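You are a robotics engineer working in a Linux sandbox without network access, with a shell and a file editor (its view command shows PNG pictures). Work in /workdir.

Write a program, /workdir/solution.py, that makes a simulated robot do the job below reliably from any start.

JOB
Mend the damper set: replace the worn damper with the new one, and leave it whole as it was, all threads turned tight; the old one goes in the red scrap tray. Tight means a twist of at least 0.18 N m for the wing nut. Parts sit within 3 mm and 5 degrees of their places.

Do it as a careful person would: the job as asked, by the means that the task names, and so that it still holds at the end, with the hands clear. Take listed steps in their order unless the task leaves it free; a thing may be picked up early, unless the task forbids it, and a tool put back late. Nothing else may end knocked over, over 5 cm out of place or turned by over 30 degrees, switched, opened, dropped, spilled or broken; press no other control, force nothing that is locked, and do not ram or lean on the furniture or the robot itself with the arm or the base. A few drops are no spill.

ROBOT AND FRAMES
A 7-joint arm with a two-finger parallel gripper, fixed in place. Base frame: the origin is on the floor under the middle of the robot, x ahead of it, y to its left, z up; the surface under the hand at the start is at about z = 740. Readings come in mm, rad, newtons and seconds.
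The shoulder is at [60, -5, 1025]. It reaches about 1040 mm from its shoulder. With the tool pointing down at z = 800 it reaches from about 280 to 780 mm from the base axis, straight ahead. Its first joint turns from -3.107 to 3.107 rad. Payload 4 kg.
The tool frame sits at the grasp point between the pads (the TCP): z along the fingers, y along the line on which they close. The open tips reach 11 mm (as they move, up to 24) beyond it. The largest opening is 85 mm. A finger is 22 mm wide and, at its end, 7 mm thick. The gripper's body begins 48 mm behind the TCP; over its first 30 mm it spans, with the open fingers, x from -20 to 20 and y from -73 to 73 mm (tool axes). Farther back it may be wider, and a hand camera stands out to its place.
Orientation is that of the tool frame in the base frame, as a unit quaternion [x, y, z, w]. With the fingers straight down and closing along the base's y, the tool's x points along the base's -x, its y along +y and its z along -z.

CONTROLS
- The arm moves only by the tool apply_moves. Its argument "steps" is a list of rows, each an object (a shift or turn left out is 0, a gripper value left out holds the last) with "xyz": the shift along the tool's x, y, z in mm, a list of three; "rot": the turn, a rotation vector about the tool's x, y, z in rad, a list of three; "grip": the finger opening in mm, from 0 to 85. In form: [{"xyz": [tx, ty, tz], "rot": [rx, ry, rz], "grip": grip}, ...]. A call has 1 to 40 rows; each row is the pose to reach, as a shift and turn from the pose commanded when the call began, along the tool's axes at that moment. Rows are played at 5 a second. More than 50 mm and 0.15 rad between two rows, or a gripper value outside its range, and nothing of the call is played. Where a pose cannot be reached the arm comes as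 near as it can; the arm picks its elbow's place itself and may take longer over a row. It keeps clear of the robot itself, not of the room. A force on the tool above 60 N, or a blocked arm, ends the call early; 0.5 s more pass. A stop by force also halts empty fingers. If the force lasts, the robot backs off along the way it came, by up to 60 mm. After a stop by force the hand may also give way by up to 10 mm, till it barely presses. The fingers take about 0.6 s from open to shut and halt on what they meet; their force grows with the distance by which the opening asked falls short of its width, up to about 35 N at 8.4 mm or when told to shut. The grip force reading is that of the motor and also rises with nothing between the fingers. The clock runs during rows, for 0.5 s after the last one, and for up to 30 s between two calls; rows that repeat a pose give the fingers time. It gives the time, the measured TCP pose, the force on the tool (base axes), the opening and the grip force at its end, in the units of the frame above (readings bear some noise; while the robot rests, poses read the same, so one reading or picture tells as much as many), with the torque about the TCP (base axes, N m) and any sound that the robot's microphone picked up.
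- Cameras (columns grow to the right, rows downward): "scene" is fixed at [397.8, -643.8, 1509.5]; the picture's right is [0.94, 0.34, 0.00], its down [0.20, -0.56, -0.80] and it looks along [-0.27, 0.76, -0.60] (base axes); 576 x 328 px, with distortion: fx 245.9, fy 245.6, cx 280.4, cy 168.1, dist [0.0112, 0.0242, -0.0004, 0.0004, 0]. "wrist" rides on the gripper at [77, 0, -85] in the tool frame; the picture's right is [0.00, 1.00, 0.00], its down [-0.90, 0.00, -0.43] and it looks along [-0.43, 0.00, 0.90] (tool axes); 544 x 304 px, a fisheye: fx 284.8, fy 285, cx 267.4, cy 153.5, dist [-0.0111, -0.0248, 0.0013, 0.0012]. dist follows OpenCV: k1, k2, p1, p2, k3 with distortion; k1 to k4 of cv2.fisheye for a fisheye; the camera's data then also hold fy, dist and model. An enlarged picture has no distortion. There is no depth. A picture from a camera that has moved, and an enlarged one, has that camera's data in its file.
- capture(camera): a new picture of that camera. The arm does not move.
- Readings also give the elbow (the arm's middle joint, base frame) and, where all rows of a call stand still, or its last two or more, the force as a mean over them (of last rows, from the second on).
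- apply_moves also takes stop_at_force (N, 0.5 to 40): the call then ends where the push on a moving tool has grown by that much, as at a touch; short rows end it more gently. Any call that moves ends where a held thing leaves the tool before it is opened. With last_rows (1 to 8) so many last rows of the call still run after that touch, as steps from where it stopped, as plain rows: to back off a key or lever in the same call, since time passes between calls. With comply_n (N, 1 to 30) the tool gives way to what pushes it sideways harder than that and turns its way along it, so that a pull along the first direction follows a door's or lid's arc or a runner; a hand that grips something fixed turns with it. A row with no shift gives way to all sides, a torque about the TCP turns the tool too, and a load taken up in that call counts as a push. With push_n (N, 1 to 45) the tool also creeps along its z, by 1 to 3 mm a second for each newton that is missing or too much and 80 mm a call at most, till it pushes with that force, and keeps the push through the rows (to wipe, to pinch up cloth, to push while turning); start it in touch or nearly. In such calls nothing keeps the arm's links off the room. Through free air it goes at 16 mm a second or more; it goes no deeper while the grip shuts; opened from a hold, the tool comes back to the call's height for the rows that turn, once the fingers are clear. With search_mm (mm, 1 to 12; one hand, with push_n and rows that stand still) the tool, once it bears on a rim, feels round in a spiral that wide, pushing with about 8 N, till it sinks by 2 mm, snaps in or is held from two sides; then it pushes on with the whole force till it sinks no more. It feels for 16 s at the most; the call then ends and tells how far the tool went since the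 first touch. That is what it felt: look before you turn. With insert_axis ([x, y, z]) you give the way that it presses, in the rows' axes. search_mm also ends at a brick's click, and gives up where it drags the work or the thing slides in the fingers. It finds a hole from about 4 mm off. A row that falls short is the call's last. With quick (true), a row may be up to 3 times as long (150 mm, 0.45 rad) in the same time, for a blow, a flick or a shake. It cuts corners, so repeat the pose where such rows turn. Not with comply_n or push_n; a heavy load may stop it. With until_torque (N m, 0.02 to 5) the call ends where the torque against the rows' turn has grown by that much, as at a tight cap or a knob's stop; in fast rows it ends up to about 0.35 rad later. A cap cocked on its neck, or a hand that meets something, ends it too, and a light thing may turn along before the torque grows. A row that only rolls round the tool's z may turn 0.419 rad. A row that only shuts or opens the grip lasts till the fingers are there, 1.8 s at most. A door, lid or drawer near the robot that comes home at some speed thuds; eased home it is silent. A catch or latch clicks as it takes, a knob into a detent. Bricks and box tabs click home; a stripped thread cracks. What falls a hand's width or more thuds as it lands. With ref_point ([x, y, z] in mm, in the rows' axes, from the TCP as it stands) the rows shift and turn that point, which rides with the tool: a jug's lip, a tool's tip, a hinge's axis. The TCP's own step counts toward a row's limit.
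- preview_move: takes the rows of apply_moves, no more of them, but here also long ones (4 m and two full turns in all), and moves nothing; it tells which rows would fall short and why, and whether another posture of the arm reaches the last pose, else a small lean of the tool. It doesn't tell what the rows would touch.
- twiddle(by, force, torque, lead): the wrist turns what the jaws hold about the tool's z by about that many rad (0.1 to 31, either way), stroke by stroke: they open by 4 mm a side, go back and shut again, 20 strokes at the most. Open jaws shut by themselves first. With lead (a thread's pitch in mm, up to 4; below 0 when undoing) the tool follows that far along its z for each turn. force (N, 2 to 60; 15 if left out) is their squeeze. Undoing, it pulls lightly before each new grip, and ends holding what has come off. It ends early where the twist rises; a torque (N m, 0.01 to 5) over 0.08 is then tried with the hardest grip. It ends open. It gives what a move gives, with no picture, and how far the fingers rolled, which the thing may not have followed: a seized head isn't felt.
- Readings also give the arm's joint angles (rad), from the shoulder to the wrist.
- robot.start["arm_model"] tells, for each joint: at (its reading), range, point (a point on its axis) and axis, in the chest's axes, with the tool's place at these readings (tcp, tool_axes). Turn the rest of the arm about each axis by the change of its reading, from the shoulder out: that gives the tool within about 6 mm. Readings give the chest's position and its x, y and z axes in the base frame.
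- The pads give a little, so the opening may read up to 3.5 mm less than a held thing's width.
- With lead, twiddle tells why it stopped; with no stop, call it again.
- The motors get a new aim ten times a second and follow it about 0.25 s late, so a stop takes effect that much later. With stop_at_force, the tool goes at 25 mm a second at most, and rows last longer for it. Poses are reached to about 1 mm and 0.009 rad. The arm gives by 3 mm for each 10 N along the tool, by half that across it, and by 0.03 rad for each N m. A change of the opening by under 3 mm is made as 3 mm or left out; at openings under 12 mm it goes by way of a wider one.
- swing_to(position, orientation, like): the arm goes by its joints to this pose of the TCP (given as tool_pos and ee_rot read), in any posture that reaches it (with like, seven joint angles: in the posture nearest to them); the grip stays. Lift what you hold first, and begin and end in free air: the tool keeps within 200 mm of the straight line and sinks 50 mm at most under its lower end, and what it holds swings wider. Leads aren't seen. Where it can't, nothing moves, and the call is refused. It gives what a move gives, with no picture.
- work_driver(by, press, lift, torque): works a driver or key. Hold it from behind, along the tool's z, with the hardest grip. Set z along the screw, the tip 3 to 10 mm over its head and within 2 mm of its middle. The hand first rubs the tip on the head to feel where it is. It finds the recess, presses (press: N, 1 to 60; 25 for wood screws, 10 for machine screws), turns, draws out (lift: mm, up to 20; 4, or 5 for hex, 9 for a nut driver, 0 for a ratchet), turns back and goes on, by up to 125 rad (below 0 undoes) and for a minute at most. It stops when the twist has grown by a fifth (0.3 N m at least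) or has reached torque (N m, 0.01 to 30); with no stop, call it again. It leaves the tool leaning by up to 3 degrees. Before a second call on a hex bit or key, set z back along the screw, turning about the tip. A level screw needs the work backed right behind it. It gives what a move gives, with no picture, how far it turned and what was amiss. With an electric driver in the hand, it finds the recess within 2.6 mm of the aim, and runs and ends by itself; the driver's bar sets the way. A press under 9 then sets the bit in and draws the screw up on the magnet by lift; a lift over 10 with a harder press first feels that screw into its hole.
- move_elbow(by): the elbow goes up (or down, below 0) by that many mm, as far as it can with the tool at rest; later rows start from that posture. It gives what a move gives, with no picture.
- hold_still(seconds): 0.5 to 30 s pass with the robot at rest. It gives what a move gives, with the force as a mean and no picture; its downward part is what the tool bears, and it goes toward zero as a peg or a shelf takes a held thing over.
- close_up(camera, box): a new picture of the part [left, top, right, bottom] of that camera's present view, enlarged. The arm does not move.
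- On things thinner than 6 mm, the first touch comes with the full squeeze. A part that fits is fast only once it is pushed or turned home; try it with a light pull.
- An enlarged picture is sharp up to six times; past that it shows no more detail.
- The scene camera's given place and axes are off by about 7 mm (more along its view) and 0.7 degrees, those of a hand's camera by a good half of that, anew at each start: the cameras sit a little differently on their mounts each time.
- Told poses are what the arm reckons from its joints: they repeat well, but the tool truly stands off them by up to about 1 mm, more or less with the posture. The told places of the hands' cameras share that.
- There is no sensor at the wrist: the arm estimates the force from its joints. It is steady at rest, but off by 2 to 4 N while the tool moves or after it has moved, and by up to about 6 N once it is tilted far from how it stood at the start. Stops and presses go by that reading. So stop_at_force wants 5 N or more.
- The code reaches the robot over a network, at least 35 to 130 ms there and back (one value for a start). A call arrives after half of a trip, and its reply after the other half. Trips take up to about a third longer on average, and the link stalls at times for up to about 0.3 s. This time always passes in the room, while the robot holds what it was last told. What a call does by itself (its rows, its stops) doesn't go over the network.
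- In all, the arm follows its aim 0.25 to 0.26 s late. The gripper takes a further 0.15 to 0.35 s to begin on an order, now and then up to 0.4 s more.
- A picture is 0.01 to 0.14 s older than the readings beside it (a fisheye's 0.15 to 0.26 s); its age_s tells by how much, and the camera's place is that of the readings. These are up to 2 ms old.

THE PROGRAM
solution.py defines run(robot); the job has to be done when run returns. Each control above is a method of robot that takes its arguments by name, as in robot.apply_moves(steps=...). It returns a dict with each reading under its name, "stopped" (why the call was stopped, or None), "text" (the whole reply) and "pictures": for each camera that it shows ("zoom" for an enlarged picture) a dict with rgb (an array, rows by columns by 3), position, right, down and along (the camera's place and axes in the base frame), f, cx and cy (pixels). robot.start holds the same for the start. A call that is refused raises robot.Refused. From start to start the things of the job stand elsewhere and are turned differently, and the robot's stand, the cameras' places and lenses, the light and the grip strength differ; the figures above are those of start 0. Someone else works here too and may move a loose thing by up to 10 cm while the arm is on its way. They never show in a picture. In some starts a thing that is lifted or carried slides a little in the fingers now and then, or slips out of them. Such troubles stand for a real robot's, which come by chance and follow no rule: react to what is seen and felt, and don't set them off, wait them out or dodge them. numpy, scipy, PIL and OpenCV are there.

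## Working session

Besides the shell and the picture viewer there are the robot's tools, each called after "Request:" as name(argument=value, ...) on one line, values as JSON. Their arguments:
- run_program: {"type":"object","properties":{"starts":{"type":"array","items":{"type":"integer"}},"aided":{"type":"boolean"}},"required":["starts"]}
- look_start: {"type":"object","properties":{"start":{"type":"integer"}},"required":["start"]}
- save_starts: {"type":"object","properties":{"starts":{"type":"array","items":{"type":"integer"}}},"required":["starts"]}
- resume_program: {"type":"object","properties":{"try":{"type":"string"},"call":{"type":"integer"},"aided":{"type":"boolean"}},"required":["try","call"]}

Start 0 reads:
t: 0.0
tool_pos: [466.4, 189.8, 1070.4]
ee_rot: [0.0, 1.0, 0.0, 0.0]
ft_force: [0.0, 0.0, 0.0]
wrist_torque: [0.0, 0.0, 0.0]
opening: 85.2
gripper_force: 0.0
joint angles: [0.023, 0.4, -0.634, 1.358, 0.234, 1.459, 2.498]
elbow: [220.0, -3.0, 1413.9]
chest position: [0.0, -0.0, 1024.9]
chest axes: [[1.0, 0.0, 0.0], [0.0, 1.0, 0.0], [0.0, 0.0, 1.0]]
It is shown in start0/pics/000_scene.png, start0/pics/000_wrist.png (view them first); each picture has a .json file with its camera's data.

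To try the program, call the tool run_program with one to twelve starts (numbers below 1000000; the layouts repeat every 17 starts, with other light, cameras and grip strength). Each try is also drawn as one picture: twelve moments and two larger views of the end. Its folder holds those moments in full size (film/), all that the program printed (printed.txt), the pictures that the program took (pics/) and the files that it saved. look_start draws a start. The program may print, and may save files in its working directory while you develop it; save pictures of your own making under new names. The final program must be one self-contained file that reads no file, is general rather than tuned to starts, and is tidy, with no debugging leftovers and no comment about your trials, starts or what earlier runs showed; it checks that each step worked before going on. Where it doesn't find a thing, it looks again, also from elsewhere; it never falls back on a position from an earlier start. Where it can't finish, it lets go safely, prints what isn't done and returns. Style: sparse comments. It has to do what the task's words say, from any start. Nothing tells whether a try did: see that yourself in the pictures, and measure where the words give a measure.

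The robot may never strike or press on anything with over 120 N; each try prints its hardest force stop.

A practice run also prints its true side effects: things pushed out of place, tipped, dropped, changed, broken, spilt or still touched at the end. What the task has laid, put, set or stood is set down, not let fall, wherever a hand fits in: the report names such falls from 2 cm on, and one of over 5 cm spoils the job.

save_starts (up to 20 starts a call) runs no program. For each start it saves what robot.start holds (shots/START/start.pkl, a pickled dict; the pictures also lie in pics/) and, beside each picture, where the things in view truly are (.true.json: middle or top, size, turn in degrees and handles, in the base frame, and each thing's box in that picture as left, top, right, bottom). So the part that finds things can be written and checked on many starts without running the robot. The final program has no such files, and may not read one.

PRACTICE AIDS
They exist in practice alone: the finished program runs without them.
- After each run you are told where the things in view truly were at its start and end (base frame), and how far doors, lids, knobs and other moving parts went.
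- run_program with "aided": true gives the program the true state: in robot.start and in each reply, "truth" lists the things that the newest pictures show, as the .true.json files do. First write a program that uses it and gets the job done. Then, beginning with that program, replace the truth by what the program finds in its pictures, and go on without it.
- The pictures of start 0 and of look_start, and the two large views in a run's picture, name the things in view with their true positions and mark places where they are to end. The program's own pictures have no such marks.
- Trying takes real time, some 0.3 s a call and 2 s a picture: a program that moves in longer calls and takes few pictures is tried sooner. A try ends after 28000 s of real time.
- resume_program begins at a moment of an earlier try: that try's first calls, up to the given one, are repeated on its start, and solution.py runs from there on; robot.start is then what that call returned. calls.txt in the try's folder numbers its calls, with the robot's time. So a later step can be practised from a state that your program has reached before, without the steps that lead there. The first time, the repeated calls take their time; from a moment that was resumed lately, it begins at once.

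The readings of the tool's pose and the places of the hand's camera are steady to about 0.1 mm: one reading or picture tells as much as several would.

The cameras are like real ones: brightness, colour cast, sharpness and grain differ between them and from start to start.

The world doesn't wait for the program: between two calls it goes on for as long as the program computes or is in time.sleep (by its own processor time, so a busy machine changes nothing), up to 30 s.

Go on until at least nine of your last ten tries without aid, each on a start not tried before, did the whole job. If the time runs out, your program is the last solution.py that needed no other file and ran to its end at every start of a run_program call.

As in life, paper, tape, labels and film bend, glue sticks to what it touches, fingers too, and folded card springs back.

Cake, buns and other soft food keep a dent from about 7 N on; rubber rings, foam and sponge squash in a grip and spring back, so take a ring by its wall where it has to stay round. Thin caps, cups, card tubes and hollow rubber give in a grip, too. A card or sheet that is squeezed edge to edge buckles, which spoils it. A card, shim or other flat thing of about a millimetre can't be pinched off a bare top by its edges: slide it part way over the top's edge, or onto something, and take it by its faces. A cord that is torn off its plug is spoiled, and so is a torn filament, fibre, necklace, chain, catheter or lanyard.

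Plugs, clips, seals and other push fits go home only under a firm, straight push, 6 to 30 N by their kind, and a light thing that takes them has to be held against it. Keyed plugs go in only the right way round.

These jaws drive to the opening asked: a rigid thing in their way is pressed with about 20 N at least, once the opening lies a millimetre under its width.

```bash
cd /workdir; ls -laR . | head -60; cat start0/pics/*.json; nproc; free -g
```

```text
.:
total 16
drwxr-xr-x  4 agent agent 4096 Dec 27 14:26 .
drwxr-xr-x 22 root  root  4096 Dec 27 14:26 ..
drwxr-xr-x  2 agent agent 4096 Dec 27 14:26 pics
drwxr-xr-x  3 agent agent 4096 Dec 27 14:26 start0

./pics:
total 8
drwxr-xr-x 2 agent agent 4096 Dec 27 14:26 .
drwxr-xr-x 4 agent agent 4096 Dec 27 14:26 ..

./start0:
total 12
drwxr-xr-x 3 agent agent 4096 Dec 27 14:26 .
drwxr-xr-x 4 agent agent 4096 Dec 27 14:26 ..
drwxr-xr-x 2 agent agent 4096 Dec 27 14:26 pics

./start0/pics:
total 552
drwxr-xr-x 2 agent agent   4096 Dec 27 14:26 .
drwxr-xr-x 3 agent agent   4096 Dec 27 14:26 ..
-rw-r--r-- 1 agent agent    273 Jan  1  1970 000_scene.json
-rw-r--r-- 1 agent agent 282445 Jan  1  1970 000_scene.png
-rw-r--r-- 1 agent agent    271 Jan  1  1970 000_wrist.json
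-rw-r--r-- 1 agent agent 262426 Jan  1  1970 000_wrist.png
{"position": [397.8, -643.8, 1509.5], "right": [0.942, 0.3356, 0.0], "down": [0.1998, -0.5608, -0.8035], "along": [-0.2696, 0.7569, -0.5953], "f": 245.9, "cx": 280.4, "cy": 168.1, "fy": 245.6, "dist": [0.0112, 0.0242, -0.0004, 0.0004, 0], "model": "radial", "age_s": 0.093}{"position": [389.4, 190.5, 1153.8], "right": [-0.0013, 1.0, -0.0004], "down": [0.9026, 0.0014, 0.4306], "along": [0.4306, 0.0002, -0.9026], "f": 284.8, "cx": 267.4, "cy": 153.5, "fy": 285.0, "dist": [-0.0111, -0.0248, 0.0013, 0.0012], "model": "fisheye", "age_s": 0.189}2
               total        used        free      shared  buff/cache   available
Mem:               3           0           3           0           0           3
Swap:              0           0           0
```

View /workdir/start0/pics/000_scene.png

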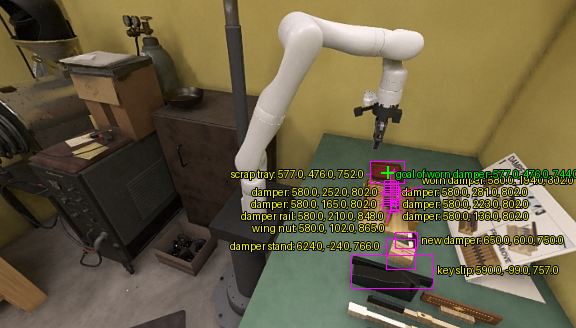

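View /workdir/start0/pics/000_wrist.png

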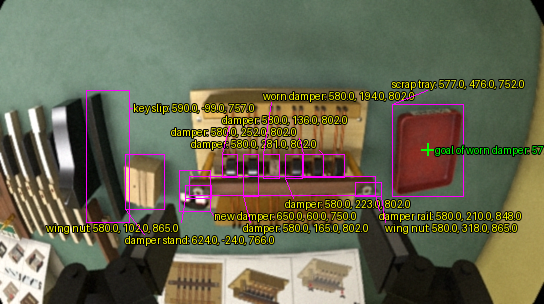

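Request:
save_starts(starts=[0,1,2,3,4,5,6,7,8,9,10,11,12,13,14,15,16])

```text
shots/0: start.pkl, pics/000_scene.true.json, pics/000_wrist.true.json
shots/1: start.pkl, pics/000_scene.true.json, pics/000_wrist.true.json
shots/2: start.pkl, pics/000_scene.true.json, pics/000_wrist.true.json
shots/3: start.pkl, pics/000_scene.true.json, pics/000_wrist.true.json
shots/4: start.pkl, pics/000_scene.true.json, pics/000_wrist.true.json
shots/5: start.pkl, pics/000_scene.true.json, pics/000_wrist.true.json
shots/6: start.pkl, pics/000_scene.true.json, pics/000_wrist.true.json
shots/7: start.pkl, pics/000_scene.true.json, pics/000_wrist.true.json
shots/8: start.pkl, pics/000_scene.true.json, pics/000_wrist.true.json
shots/9: start.pkl, pics/000_scene.true.json, pics/000_wrist.true.json
shots/10: start.pkl, pics/000_scene.true.json, pics/000_wrist.true.json
shots/11: start.pkl, pics/000_scene.true.json, pics/000_wrist.true.json
shots/12: start.pkl, pics/000_scene.true.json, pics/000_wrist.true.json
shots/13: start.pkl, pics/000_scene.true.json, pics/000_wrist.true.json
shots/14: start.pkl, pics/000_scene.true.json, pics/000_wrist.true.json
shots/15: start.pkl, pics/000_scene.true.json, pics/000_wrist.true.json
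shots/16: start.pkl, pics/000_scene.true.json, pics/000_wrist.true.json
```

Request:
look_start(start=1)

```text
t: 0.0
tool_pos: [-40.4, -374.1, 1123.2]
ee_rot: [0.0, 1.0, 0.0, 0.0]
ft_force: [0.0, 0.0, 0.0]
wrist_torque: [0.0, 0.0, 0.0]
opening: 85.2
gripper_force: 0.0
joint angles: [-1.808, 0.173, 0.035, 1.417, -0.005, 1.552, -1.3]
elbow: [38.1, -70.1, 1439.0]
chest position: [0.1, 0.2, 1024.9]
chest axes: [[1.0, 0.0, 0.0], [0.0, 1.0, 0.0], [0.0, 0.0, 1.0]]
pictures: runs/002_start1/pics/000_scene.png, runs/002_start1/pics/000_wrist.png
```

```bash
cd /workdir; cat shots/0/pics/000_wrist.true.json; echo; cat shots/0/pics/000_scene.true.json; echo; python3 -c "
import pickle
d=pickle.load(open('shots/0/start.pkl','rb'))
for k,v in d.items():
    if k=='pictures':
        for c,p in v.items(): print(c,{a:(b if a!='rgb' else b.shape) for a,b in p.items()})
    else: print(k,v)
"; python3 -V; pip list 2>/dev/null
```

```text
{"time_s": 0.0, "things": [{"name": "damper", "centre": [580.0, 281.0, 802.0], "size": [22.0, 54.0, 69.0], "yaw": -90.0, "tilt": 0, "foot_top_z": [767.0, 836.0], "box": [323, 154, 344, 177]}, {"name": "damper", "centre": [580.0, 252.0, 802.0], "size": [22.0, 54.0, 69.0], "yaw": -90.0, "tilt": 0, "foot_top_z": [767.0, 836.0], "box": [303, 154, 323, 177]}, {"name": "damper", "centre": [580.0, 223.0, 802.0], "size": [22.0, 54.0, 69.0], "yaw": -90.0, "tilt": 0, "foot_top_z": [767.0, 836.0], "box": [285, 154, 302, 178]}, {"name": "new damper", "centre": [650.0, 60.0, 750.0], "size": [22.0, 54.0, 69.0], "yaw": 94.0, "tilt": 88, "foot_top_z": [729.0, 771.0], "box": [179, 170, 210, 211]}, {"name": "damper", "centre": [580.0, 165.0, 802.0], "size": [22.0, 54.0, 69.0], "yaw": -90.0, "tilt": 0, "foot_top_z": [767.0, 836.0], "box": [243, 154, 258, 196]}, {"name":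 "damper", "centre": [580.0, 136.0, 802.0], "size": [22.0, 54.0, 69.0], "yaw": -90.0, "tilt": 0, "foot_top_z": [767.0, 836.0], "box": [222, 154, 237, 177]}, {"name": "damper rail", "centre": [580.0, 210.0, 848.0], "size": [242.0, 18.0, 16.0], "yaw": -90.0, "tilt": 0, "foot_top_z": [840.0, 856.0], "box": [189, 176, 375, 195]}, {"name": "wing nut", "centre": [580.0, 318.0, 865.0], "size": [32.0, 14.0, 18.0], "yaw": -90.0, "tilt": 0, "foot_top_z": [856.0, 874.0], "box": [355, 182, 381, 196]}, {"name": "wing nut", "centre": [580.0, 102.0, 865.0], "size": [32.0, 14.0, 18.0], "yaw": -90.0, "tilt": 0, "foot_top_z": [856.0, 874.0], "box": [185, 185, 211, 198]}, {"name": "worn damper", "centre": [580.0, 194.0, 802.0], "size": [22.0, 54.0, 69.0], "yaw": -90.0, "tilt": 0, "foot_top_z": [767.0, 836.0], "box": [263, 154, 279, 178]}, {"name": "red scrap tray", "top": [577.0, 476.0, 744.0], "size": [120.0, 140.0], "yaw": 97.0}, {"name": "damper stand", "centre": [624.0, -24.0, 766.0], "size": [54.0, 70.0, 52.0], "yaw": -103.0, "tilt": 0, "foot_top_z": [740.0, 792.0], "box": [125, 154, 164, 209]}, {"name": "key slip", "centre": [590.0, -99.0, 757.0], "size": [243.0, 13.0, 34.0], "yaw": 0.0, "tilt": 0, "foot_top_z": [740.0, 774.0], "box": [86, 90, 129, 222]}, {"name": "scrap tray", "centre": [577.0, 476.0, 752.0], "size": [130.0, 150.0, 25.0], "yaw": -83.0, "tilt": 0, "foot_top_z": [740.0, 765.0], "box": [392, 104, 463, 196]}]}
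{"time_s": 0.0, "things": [{"name": "damper", "centre": [580.0, 281.0, 802.0], "size": [22.0, 54.0, 69.0], "yaw": -90.0, "tilt": 0, "foot_top_z": [767.0, 836.0], "box": [384, 180, 398, 186]}, {"name": "damper", "centre": [580.0, 252.0, 802.0], "size": [22.0, 54.0, 69.0], "yaw": -90.0, "tilt": 0, "foot_top_z": [767.0, 836.0], "box": [384, 184, 398, 191]}, {"name": "damper", "centre": [580.0, 223.0, 802.0], "size": [22.0, 54.0, 69.0], "yaw": -90.0, "tilt": 0, "foot_top_z": [767.0, 836.0], "box": [384, 189, 399, 195]}, {"name": "new damper", "centre": [650.0, 60.0, 750.0], "size": [22.0, 54.0, 69.0], "yaw": 94.0, "tilt": 88, "foot_top_z": [729.0, 771.0], "box": [395, 232, 417, 248]}, {"name": "damper", "centre": [580.0, 165.0, 802.0], "size": [22.0, 54.0, 69.0], "yaw": -90.0, "tilt": 0, "foot_top_z": [767.0, 836.0], "box": [383, 198, 399, 205]}, {"name": "damper", "centre": [580.0, 136.0, 802.0], "size": [22.0, 54.0, 69.0], "yaw": -90.0, "tilt": 0, "foot_top_z": [767.0, 836.0], "box": [383, 202, 399, 210]}, {"name": "damper rail", "centre": [580.0, 210.0, 848.0], "size": [242.0, 18.0, 16.0], "yaw": -90.0, "tilt": 0, "foot_top_z": [840.0, 856.0], "box": [390, 171, 396, 212]}, {"name": "wing nut", "centre": [580.0, 318.0, 865.0], "size": [32.0, 14.0, 18.0], "yaw": -90.0, "tilt": 0, "foot_top_z": [856.0, 874.0]}, {"name": "wing nut", "centre": [580.0, 102.0, 865.0], "size": [32.0, 14.0, 18.0], "yaw": -90.0, "tilt": 0, "foot_top_z": [856.0, 874.0], "box": [391, 201, 396, 209]}, {"name": "worn damper", "centre": [580.0, 194.0, 802.0], "size": [22.0, 54.0, 69.0], "yaw": -90.0, "tilt": 0, "foot_top_z": [767.0, 836.0], "box": [383, 193, 399, 200]}, {"name": "red scrap tray", "top": [577.0, 476.0, 744.0], "size": [120.0, 140.0], "yaw": 97.0}, {"name": "damper stand", "centre": [624.0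, -24.0, 766.0], "size": [54.0, 70.0, 52.0], "yaw": -103.0, "tilt": 0, "foot_top_z": [740.0, 792.0], "box": [386, 239, 415, 269]}, {"name": "key slip", "centre": [590.0, -99.0, 757.0], "size": [243.0, 13.0, 34.0], "yaw": 0.0, "tilt": 0, "foot_top_z": [740.0, 774.0], "box": [351, 255, 433, 288]}, {"name": "scrap tray", "centre": [577.0, 476.0, 752.0], "size": [130.0, 150.0, 25.0], "yaw": -83.0, "tilt": 0, "foot_top_z": [740.0, 765.0], "box": [370, 161, 404, 183]}]}
stopped None
text t: 0.0
tool_pos: [466.4, 189.8, 1070.4]
ee_rot: [0.0, 1.0, 0.0, 0.0]
ft_force: [0.0, 0.0, 0.0]
wrist_torque: [0.0, 0.0, 0.0]
opening: 85.2
gripper_force: 0.0
joint angles: [0.023, 0.4, -0.634, 1.358, 0.234, 1.459, 2.498]
elbow: [220.0, -3.0, 1413.9]
chest position: [0.0, -0.0, 1024.9]
chest axes: [[1.0, 0.0, 0.0], [0.0, 1.0, 0.0], [0.0, 0.0, 1.0]]
t 0.0
tool_pos [466.4, 189.8, 1070.4]
ee_rot [0.0, 1.0, 0.0, 0.0]
ft_force [0.0, 0.0, 0.0]
wrist_torque [0.0, 0.0, 0.0]
opening 85.2
gripper_force 0.0
joint angles [0.023, 0.4, -0.634, 1.358, 0.234, 1.459, 2.498]
elbow [220.0, -3.0, 1413.9]
chest position [0.0, -0.0, 1024.9]
chest axes [[1.0, 0.0, 0.0], [0.0, 1.0, 0.0], [0.0, 0.0, 1.0]]
scene {'position': array([ 397.8, -643.8, 1509.5]), 'right': array([0.942 , 0.3356, 0.    ]), 'down': array([ 0.1998, -0.5608, -0.8035]), 'along': array([-0.2696,  0.7569, -0.5953]), 'f': 245.9, 'cx': 280.4, 'cy': 168.1, 'fy': 245.6, 'dist': array([ 0.0112,  0.0242, -0.0004,  0.0004,  0.    ]), 'model': 'radial', 'age_s': 0.093, 'rgb': (328, 576, 3)}
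wrist {'position': array([ 389.4,  190.5, 1153.8]), 'right': array([-1.3e-03,  1.0e+00, -4.0e-04]), 'down': array([0.9026, 0.0014, 0.4306]), 'along': array([ 4.306e-01,  2.000e-04, -9.026e-01]), 'f': 284.8, 'cx': 267.4, 'cy': 153.5, 'fy': 285.0, 'dist': array([-0.0111, -0.0248,  0.0013,  0.0012]), 'model': 'fisheye', 'age_s': 0.189, 'rgb': (304, 544, 3)}
arm_model {'at': [0.02251, 0.39985, -0.63321, 1.35839, 0.23387, 1.45822, 2.49809], 'range': [[-3.05433, 3.05433], [-2.19911, 2.19911], [-3.05433, 3.05433], [0.03491, 2.53073], [-3.05433, 3.05433], [-2.04204, 2.04204], [-3.05433, 3.05433]], 'point': [[60.0, 0.0, -128.4], [60.1, -5.4, 0.0], [142.1, -9.9, 193.8], [220.4, -3.0, 389.0], [382.5, 126.4, 367.1], [466.6, 189.7, 355.1], [466.4, 189.8, 187.7]], 'axis': [[0.0, 0.0, 1.0], [-0.0225, 0.9997, 0.0], [-0.3892, -0.0088, -0.9211], [-0.5631, 0.7937, 0.2303], [-0.7947, -0.5964, 0.1125], [-0.6003, 0.7998, 0.0], [0.0002, 0.0001, 1.0]], 'slides': [False, False, False, False, False, False, False], 'tcp': [466.4, 189.8, 45.6], 'tool_axes': [[-1.0, -0.0003, 0.0002], [-0.0003, 1.0, -0.0001], [-0.0002, -0.0001, -1.0]]}
Python 3.13.15
```

View /workdir/runs/002_start1/pics/000_scene.png

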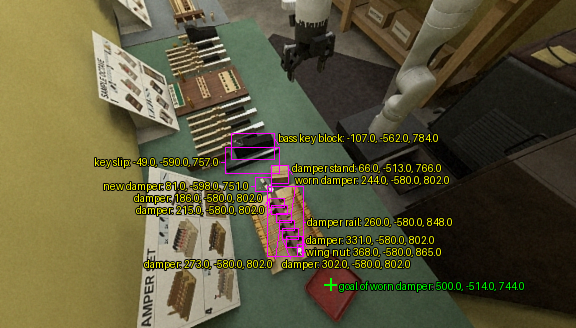

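View /workdir/runs/002_start1/pics/000_wrist.png

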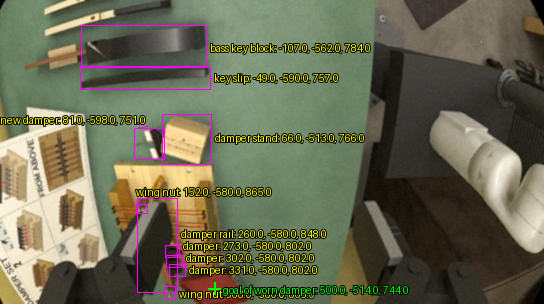

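```bash
cd /workdir; cat > summ.py <<'E'
import pickle,json,numpy as np,cv2
for s in range(17):
    d=pickle.load(open(f'shots/{s}/start.pkl','rb'))
    print('==',s,d['tool_pos'],d['ee_rot'],d['joint angles'],d['pictures']['scene']['position'], d['pictures']['scene']['rgb'].shape, d['pictures']['wrist']['rgb'].shape,d['pictures']['wrist']['f'],d['pictures']['wrist']['model'])
    T={}
    for c in('wrist','scene'):
        for t in json.load(open(f'shots/{s}/pics/000_{c}.true.json'))['things']:
            T[(t['name'],tuple(t.get('centre',t.get('top'))))]=t
    for (n,c),t in sorted(T.items()):
        if n in('damper','red scrap tray'):continue
        print('   ',n,c,t['size'],t['yaw'],t.get('tilt'))
for c in('wrist','scene'):
    ims=[pickle.load(open(f'shots/{s}/start.pkl','rb'))['pictures'][c]['rgb'] for s in range(17)]
    h,w=ims[0].shape[:2]
    for k in range(2):
        M=np.zeros((h*3,w*3,3),np.uint8)
        for i,im in enumerate(ims[k*9:k*9+9]):
            im=cv2.resize(im,(w,h)).copy(); cv2.putText(im,str(k*9+i),(5,20),0,0.7,(255,255,0),2)
            M[i//3*h:(i//3+1)*h,i%3*w:(i%3+1)*w]=im
        cv2.imwrite(f'pics/m_{c}{k}.png',M[...,::-1])
E
python3 summ.py
```

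```text
== 0 [466.4, 189.8, 1070.4] [0.0, 1.0, 0.0, 0.0] [0.023, 0.4, -0.634, 1.358, 0.234, 1.459, 2.498] [ 397.8 -643.8 1509.5] (328, 576, 3) (304, 544, 3) 284.8 fisheye
    damper rail (580.0, 210.0, 848.0) [242.0, 18.0, 16.0] -90.0 0
    damper stand (624.0, -24.0, 766.0) [54.0, 70.0, 52.0] -103.0 0
    key slip (590.0, -99.0, 757.0) [243.0, 13.0, 34.0] 0.0 0
    new damper (650.0, 60.0, 750.0) [22.0, 54.0, 69.0] 94.0 88
    scrap tray (577.0, 476.0, 752.0) [130.0, 150.0, 25.0] -83.0 0
    wing nut (580.0, 102.0, 865.0) [32.0, 14.0, 18.0] -90.0 0
    wing nut (580.0, 318.0, 865.0) [32.0, 14.0, 18.0] -90.0 0
    worn damper (580.0, 194.0, 802.0) [22.0, 54.0, 69.0] -90.0 0
== 1 [-40.4, -374.1, 1123.2] [0.0, 1.0, 0.0, 0.0] [-1.808, 0.173, 0.035, 1.417, -0.005, 1.552, -1.3] [ 396.6 -648.4 1507. ] (328, 576, 3) (304, 544, 3) 284.8 fisheye
    bass key block (-107.0, -562.0, 784.0) [37.0, 178.0, 88.0] -180.0 0
    damper rail (260.0, -580.0, 848.0) [242.0, 18.0, 16.0] -180.0 0
    damper stand (66.0, -513.0, 766.0) [54.0, 70.0, 52.0] 161.0 0
    key slip (-49.0, -590.0, 757.0) [243.0, 13.0, 34.0] -90.0 0
    new damper (81.0, -598.0, 751.0) [22.0, 54.0, 69.0] -81.0 91
    wing nut (152.0, -580.0, 865.0) [32.0, 14.0, 18.0] -180.0 0
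    wing nut (368.0, -580.0, 865.0) [32.0, 14.0, 18.0] -180.0 0
    worn damper (244.0, -580.0, 802.0) [22.0, 54.0, 69.0] 180.0 0
== 2 [373.8, -44.2, 1149.7] [0.0, 1.0, 0.0, 0.0] [1.843, -0.614, 1.127, 1.545, 0.571, 1.841, 2.513] [ 222.4  495.2 1508.2] (328, 576, 3) (304, 544, 3) 284.8 fisheye
    damper rail (680.0, 160.0, 848.0) [242.0, 18.0, 16.0] -90.0 0
    new damper (700.0, -39.0, 751.0) [22.0, 54.0, 69.0] -100.0 91
    wing nut (680.0, 52.0, 865.0) [32.0, 14.0, 18.0] -90.0 0
    wing nut (680.0, 268.0, 865.0) [32.0, 14.0, 18.0] -90.0 0
    worn damper (680.0, 145.0, 802.0) [22.0, 54.0, 69.0] -90.0 0
== 3 [454.9, -68.0, 1087.7] [0.0, 1.0, 0.0, 0.0] [0.778, 0.565, 1.621, 1.513, -0.567, 1.646, -2.339] [ 226.5  499.8 1509.3] (328, 576, 3) (304, 544, 3) 284.8 fisheye
    bass key block (662.0, -207.0, 784.0) [37.0, 178.0, 88.0] -90.0 0
    damper rail (680.0, 160.0, 848.0) [242.0, 18.0, 16.0] -90.0 0
    damper stand (702.0, -45.0, 766.0) [54.0, 70.0, 52.0] -116.0 0
    key slip (690.0, -149.0, 757.0) [243.0, 13.0, 34.0] 0.0 0
    new damper (565.0, -73.0, 751.0) [22.0, 54.0, 69.0] -44.0 91
    wing nut (680.0, 52.0, 865.0) [32.0, 14.0, 18.0] -90.0 0
    wing nut (680.0, 268.0, 865.0) [32.0, 14.0, 18.0] -90.0 0
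    worn damper (680.0, 145.0, 802.0) [22.0, 54.0, 69.0] -90.0 0
== 4 [-27.2, -375.3, 1138.3] [0.0, 1.0, 0.0, 0.0] [-1.48, 0.169, 0.401, 1.386, -0.065, 1.6, -1.265] [ 219.6 -647.1 1506.7] (328, 576, 3) (304, 544, 3) 284.8 fisheye
    damper rail (110.0, -630.0, 848.0) [242.0, 18.0, 16.0] -180.0 0
    damper stand (-132.0, -542.0, 766.0) [54.0, 70.0, 52.0] 157.0 0
    new damper (-68.0, -717.0, 750.0) [22.0, 54.0, 69.0] -49.0 90
    wing nut (2.0, -630.0, 865.0) [32.0, 14.0, 18.0] -180.0 0
    wing nut (218.0, -630.0, 865.0) [32.0, 14.0, 18.0] -180.0 0
    worn damper (94.0, -630.0, 802.0) [22.0, 54.0, 69.0] -180.0 0
== 5 [396.8, -232.7, 1120.1] [0.0, 1.0, 0.0, 0.001] [-0.243, 0.234, 0.49, 1.374, -0.11, 1.56, -2.421] [  54.1  494.3 1350.2] (328, 576, 3) (304, 544, 3) 284.8 fisheye
    bass key block (612.0, -257.0, 784.0) [37.0, 178.0, 88.0] -90.0 0
    damper rail (630.0, 110.0, 848.0) [242.0, 18.0, 16.0] -90.0 0
    key slip (640.0, -199.0, 757.0) [243.0, 13.0, 34.0] 0.0 0
    new damper (605.0, -85.0, 764.0) [22.0, 54.0, 69.0] 16.0 132
    wing nut (630.0, 2.0, 865.0) [32.0, 14.0, 18.0] -90.0 0
    wing nut (630.0, 218.0, 865.0) [32.0, 14.0, 18.0] -90.0 0
    worn damper (630.0, 95.0, 802.0) [22.0, 54.0, 69.0] -90.0 0
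== 6 [14.9, -376.7, 1103.0] [0.001, 1.0, -0.002, 0.0] [-1.684, 0.155, 0.012, 1.504, -0.002, 1.478, -1.447] [  50.3 -646.6 1346.9] (328, 576, 3) (304, 544, 3) 284.8 fisheye
    bass key block (-57.0, -562.0, 784.0) [37.0, 178.0, 88.0] -180.0 0
    damper rail (310.0, -580.0, 848.0) [242.0, 18.0, 16.0] -180.0 0
    damper stand (67.0, -667.0, 766.0) [54.0, 70.0, 52.0] 156.0 0
    key slip (1.0, -590.0, 757.0) [243.0, 13.0, 34.0] -90.0 0
    new damper (77.0, -585.0, 751.0) [22.0, 54.0, 69.0] -65.0 91
    wing nut (202.0, -580.0, 865.0) [32.0, 14.0, 18.0] -180.0 0
    wing nut (418.0, -580.0, 865.0) [32.0, 14.0, 18.0] -180.0 0
    worn damper (294.0, -580.0, 802.0) [22.0, 54.0, 69.0] 180.0 0
== 7 [104.6, 361.5, 1118.4] [0.0, 1.0, 0.0, 0.0] [1.443, 0.12, -0.002, 1.497, 0.0, 1.525, 1.696] [ 220.6  646.  1507.2] (328, 576, 3) (304, 544, 3) 284.8 fisheye
    damper rail (630.0, 310.0, 848.0) [242.0, 18.0, 16.0] -90.0 0
    new damper (531.0, 163.0, 751.0) [22.0, 54.0, 69.0] 16.0 91
    wing nut (630.0, 202.0, 865.0) [32.0, 14.0, 18.0] -90.0 0
    wing nut (630.0, 418.0, 865.0) [32.0, 14.0, 18.0] -90.0 0
    worn damper (630.0, 294.0, 802.0) [22.0, 54.0, 69.0] -90.0 0
== 8 [443.2, 124.2, 1060.2] [-0.001, 1.0, 0.001, 0.001] [-0.374, 0.367, -0.97, 1.531, 0.304, 1.403, 2.527] [ 220.7  496.3 1507. ] (328, 576, 3) (304, 544, 3) 284.8 fisheye
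    damper rail (680.0, 160.0, 848.0) [242.0, 18.0, 16.0] -90.0 0
    damper stand (639.0, -59.0, 766.0) [54.0, 70.0, 52.0] -127.0 0
    new damper (737.0, -10.0, 751.0) [22.0, 54.0, 69.0] 74.0 91
    wing nut (680.0, 52.0, 865.0) [32.0, 14.0, 18.0] -90.0 0
    wing nut (680.0, 268.0, 865.0) [32.0, 14.0, 18.0] -90.0 0
    worn damper (680.0, 145.0, 802.0) [22.0, 54.0, 69.0] -90.0 0
== 9 [454.9, 66.9, 1067.2] [0.0, 1.0, 0.0, 0.0] [-0.606, 0.421, -1.145, 1.513, 0.384, 1.454, 2.59] [ 225.2  498.8 1506.1] (328, 576, 3) (304, 544, 3) 284.8 fisheye
    damper rail (580.0, 110.0, 848.0) [242.0, 18.0, 16.0] -90.0 0
    damper stand (502.0, -118.0, 766.0) [54.0, 70.0, 52.0] -80.0 0
    key slip (590.0, -199.0, 757.0) [243.0, 13.0, 34.0] 0.0 0
    new damper (642.0, -96.0, 751.0) [22.0, 54.0, 69.0] -109.0 91
    scrap tray (461.0, 351.0, 752.0) [130.0, 150.0, 25.0] -85.0 0
    wing nut (580.0, 2.0, 865.0) [32.0, 14.0, 18.0] -90.0 0
    wing nut (580.0, 218.0, 865.0) [32.0, 14.0, 18.0] -90.0 0
    worn damper (580.0, 94.0, 802.0) [22.0, 54.0, 69.0] -90.0 0
== 10 [456.8, -51.4, 1081.5] [0.0, 1.0, 0.0, 0.0] [0.824, 0.579, 1.634, 1.531, -0.581, 1.639, -2.363] [ 224.5  496.6 1508.5] (328, 576, 3) (304, 544, 3) 284.8 fisheye
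    bass key block (662.0, -207.0, 784.0) [37.0, 178.0, 88.0] -90.0 0
    damper rail (680.0, 160.0, 848.0) [242.0, 18.0, 16.0] -90.0 0
    damper stand (610.0, -49.0, 766.0) [54.0, 70.0, 52.0] -117.0 0
    key slip (690.0, -149.0, 757.0) [243.0, 13.0, 34.0] 0.0 0
    new damper (681.0, -52.0, 751.0) [22.0, 54.0, 69.0] 73.0 91
    wing nut (680.0, 52.0, 865.0) [32.0, 14.0, 18.0] -90.0 0
    wing nut (680.0, 268.0, 865.0) [32.0, 14.0, 18.0] -90.0 0
    worn damper (680.0, 145.0, 802.0) [22.0, 54.0, 69.0] -90.0 0
== 11 [376.8, 330.9, 1124.3] [-0.001, 1.0, 0.0, 0.0] [0.815, 0.349, 0.017, 1.178, -0.007, 1.614, 2.344] [  55.9  648.2 1348.9] (328, 576, 3) (304, 544, 3) 284.8 fisheye
    damper rail (630.0, 260.0, 848.0) [242.0, 18.0, 16.0] -90.0 0
    new damper (521.0, 57.0, 751.0) [22.0, 54.0, 69.0] -20.0 91
    wing nut (630.0, 152.0, 865.0) [32.0, 14.0, 18.0] -90.0 0
    wing nut (630.0, 368.0, 865.0) [32.0, 14.0, 18.0] -90.0 0
    worn damper (630.0, 245.0, 802.0) [22.0, 54.0, 69.0] -90.0 0
== 12 [138.3, -349.8, 1150.4] [0.0, 1.0, 0.0, 0.0] [-1.346, 0.105, 0.01, 1.412, -0.002, 1.623, -1.785] [ 402.   493.8 1349.5] (328, 576, 3) (304, 544, 3) 284.8 fisheye
    damper rail (594.0, -297.0, 848.0) [242.0, 18.0, 16.0] -135.0 0
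    new damper (415.0, -394.0, 751.0) [22.0, 54.0, 69.0] 15.0 91
    wing nut (518.0, -373.0, 865.0) [32.0, 14.0, 18.0] -135.0 0
    wing nut (670.0, -221.0, 865.0) [32.0, 14.0, 18.0] -135.0 0
    worn damper (583.0, -308.0, 802.0) [22.0, 54.0, 69.0] -135.0 0
== 13 [496.0, 38.9, 1064.0] [0.0, 1.0, 0.0, 0.001] [-0.653, 0.649, -1.379, 1.403, 0.635, 1.588, 2.475] [ 225.7  500.9 1508.6] (328, 576, 3) (304, 544, 3) 284.8 fisheye
    bass key block (662.0, -207.0, 784.0) [37.0, 178.0, 88.0] -90.0 0
    damper rail (680.0, 160.0, 848.0) [242.0, 18.0, 16.0] -90.0 0
    damper stand (768.0, -73.0, 766.0) [54.0, 70.0, 52.0] -122.0 0
    key slip (690.0, -149.0, 757.0) [243.0, 13.0, 34.0] 0.0 0
    new damper (578.0, 1.0, 751.0) [22.0, 54.0, 69.0] 150.0 91
    wing nut (680.0, 52.0, 865.0) [32.0, 14.0, 18.0] -90.0 0
    wing nut (680.0, 268.0, 865.0) [32.0, 14.0, 18.0] -90.0 0
    worn damper (680.0, 145.0, 802.0) [22.0, 54.0, 69.0] -90.0 0
== 14 [448.2, 102.1, 1113.9] [0.0, 1.0, 0.0, 0.0] [-0.494, 0.394, -1.14, 1.377, 0.358, 1.588, 2.536] [ 402.  -495.1 1348.1] (328, 576, 3) (304, 544, 3) 284.8 fisheye
    damper rail (594.0, -297.0, 848.0) [242.0, 18.0, 16.0] -135.0 0
    new damper (435.0, -417.0, 751.0) [22.0, 54.0, 69.0] -125.0 91
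    wing nut (518.0, -373.0, 865.0) [32.0, 14.0, 18.0] -135.0 0
    wing nut (670.0, -221.0, 865.0) [32.0, 14.0, 18.0] -135.0 0
    worn damper (583.0, -308.0, 802.0) [22.0, 54.0, 69.0] -135.0 0
== 15 [459.9, -29.1, 1084.6] [-0.004, 1.0, 0.0, 0.002] [-0.925, 0.607, -1.511, 1.466, 0.609, 1.62, 2.611] [ 226.1  648.8 1509.1] (328, 576, 3) (304, 544, 3) 284.8 fisheye
    bass key block (612.0, -57.0, 784.0) [37.0, 178.0, 88.0] -90.0 0
    damper rail (630.0, 310.0, 848.0) [242.0, 18.0, 16.0] -90.0 0
    damper stand (537.0, 112.0, 766.0) [54.0, 70.0, 52.0] -58.0 0
    key slip (640.0, 1.0, 757.0) [243.0, 13.0, 34.0] 0.0 0
    natural key (690.0, -161.0, 755.0) [23.0, 330.0, 30.0] -90.0 0
    new damper (635.0, 62.0, 764.0) [22.0, 54.0, 69.0] -65.0 132
    sharp key (716.0, -118.0, 759.0) [12.0, 278.0, 38.0] -90.0 0
    wing nut (630.0, 202.0, 865.0) [32.0, 14.0, 18.0] -90.0 0
    wing nut (630.0, 418.0, 865.0) [32.0, 14.0, 18.0] -90.0 0
    worn damper (630.0, 295.0, 802.0) [22.0, 54.0, 69.0] -90.0 0
== 16 [534.2, 142.7, 1067.4] [0.0, 1.0, 0.0, 0.001] [-0.11, 0.543, -0.733, 1.194, 0.353, 1.527, 2.58] [  55.8  503.2 1509.6] (328, 576, 3) (304, 544, 3) 284.8 fisheye
    bass key block (562.0, -57.0, 784.0) [37.0, 178.0, 88.0] -90.0 0
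    damper rail (580.0, 310.0, 848.0) [242.0, 18.0, 16.0] -90.0 0
    damper stand (578.0, 70.0, 766.0) [54.0, 70.0, 52.0] -78.0 0
    key slip (590.0, 1.0, 757.0) [243.0, 13.0, 34.0] 0.0 0
    leaflet (826.0, 305.0, 873.0) [420.0, 193.0, 265.0] -86.0 0
    name board (765.0, -60.0, 770.0) [182.0, 8.0, 44.0] 0.0 0
    new damper (465.0, 163.0, 750.0) [22.0, 54.0, 69.0] -116.0 90
    wing nut (580.0, 202.0, 865.0) [32.0, 14.0, 18.0] -90.0 0
    wing nut (580.0, 418.0, 865.0) [32.0, 14.0, 18.0] -90.0 0
    worn damper (580.0, 295.0, 802.0) [22.0, 54.0, 69.0] -90.0 0
```

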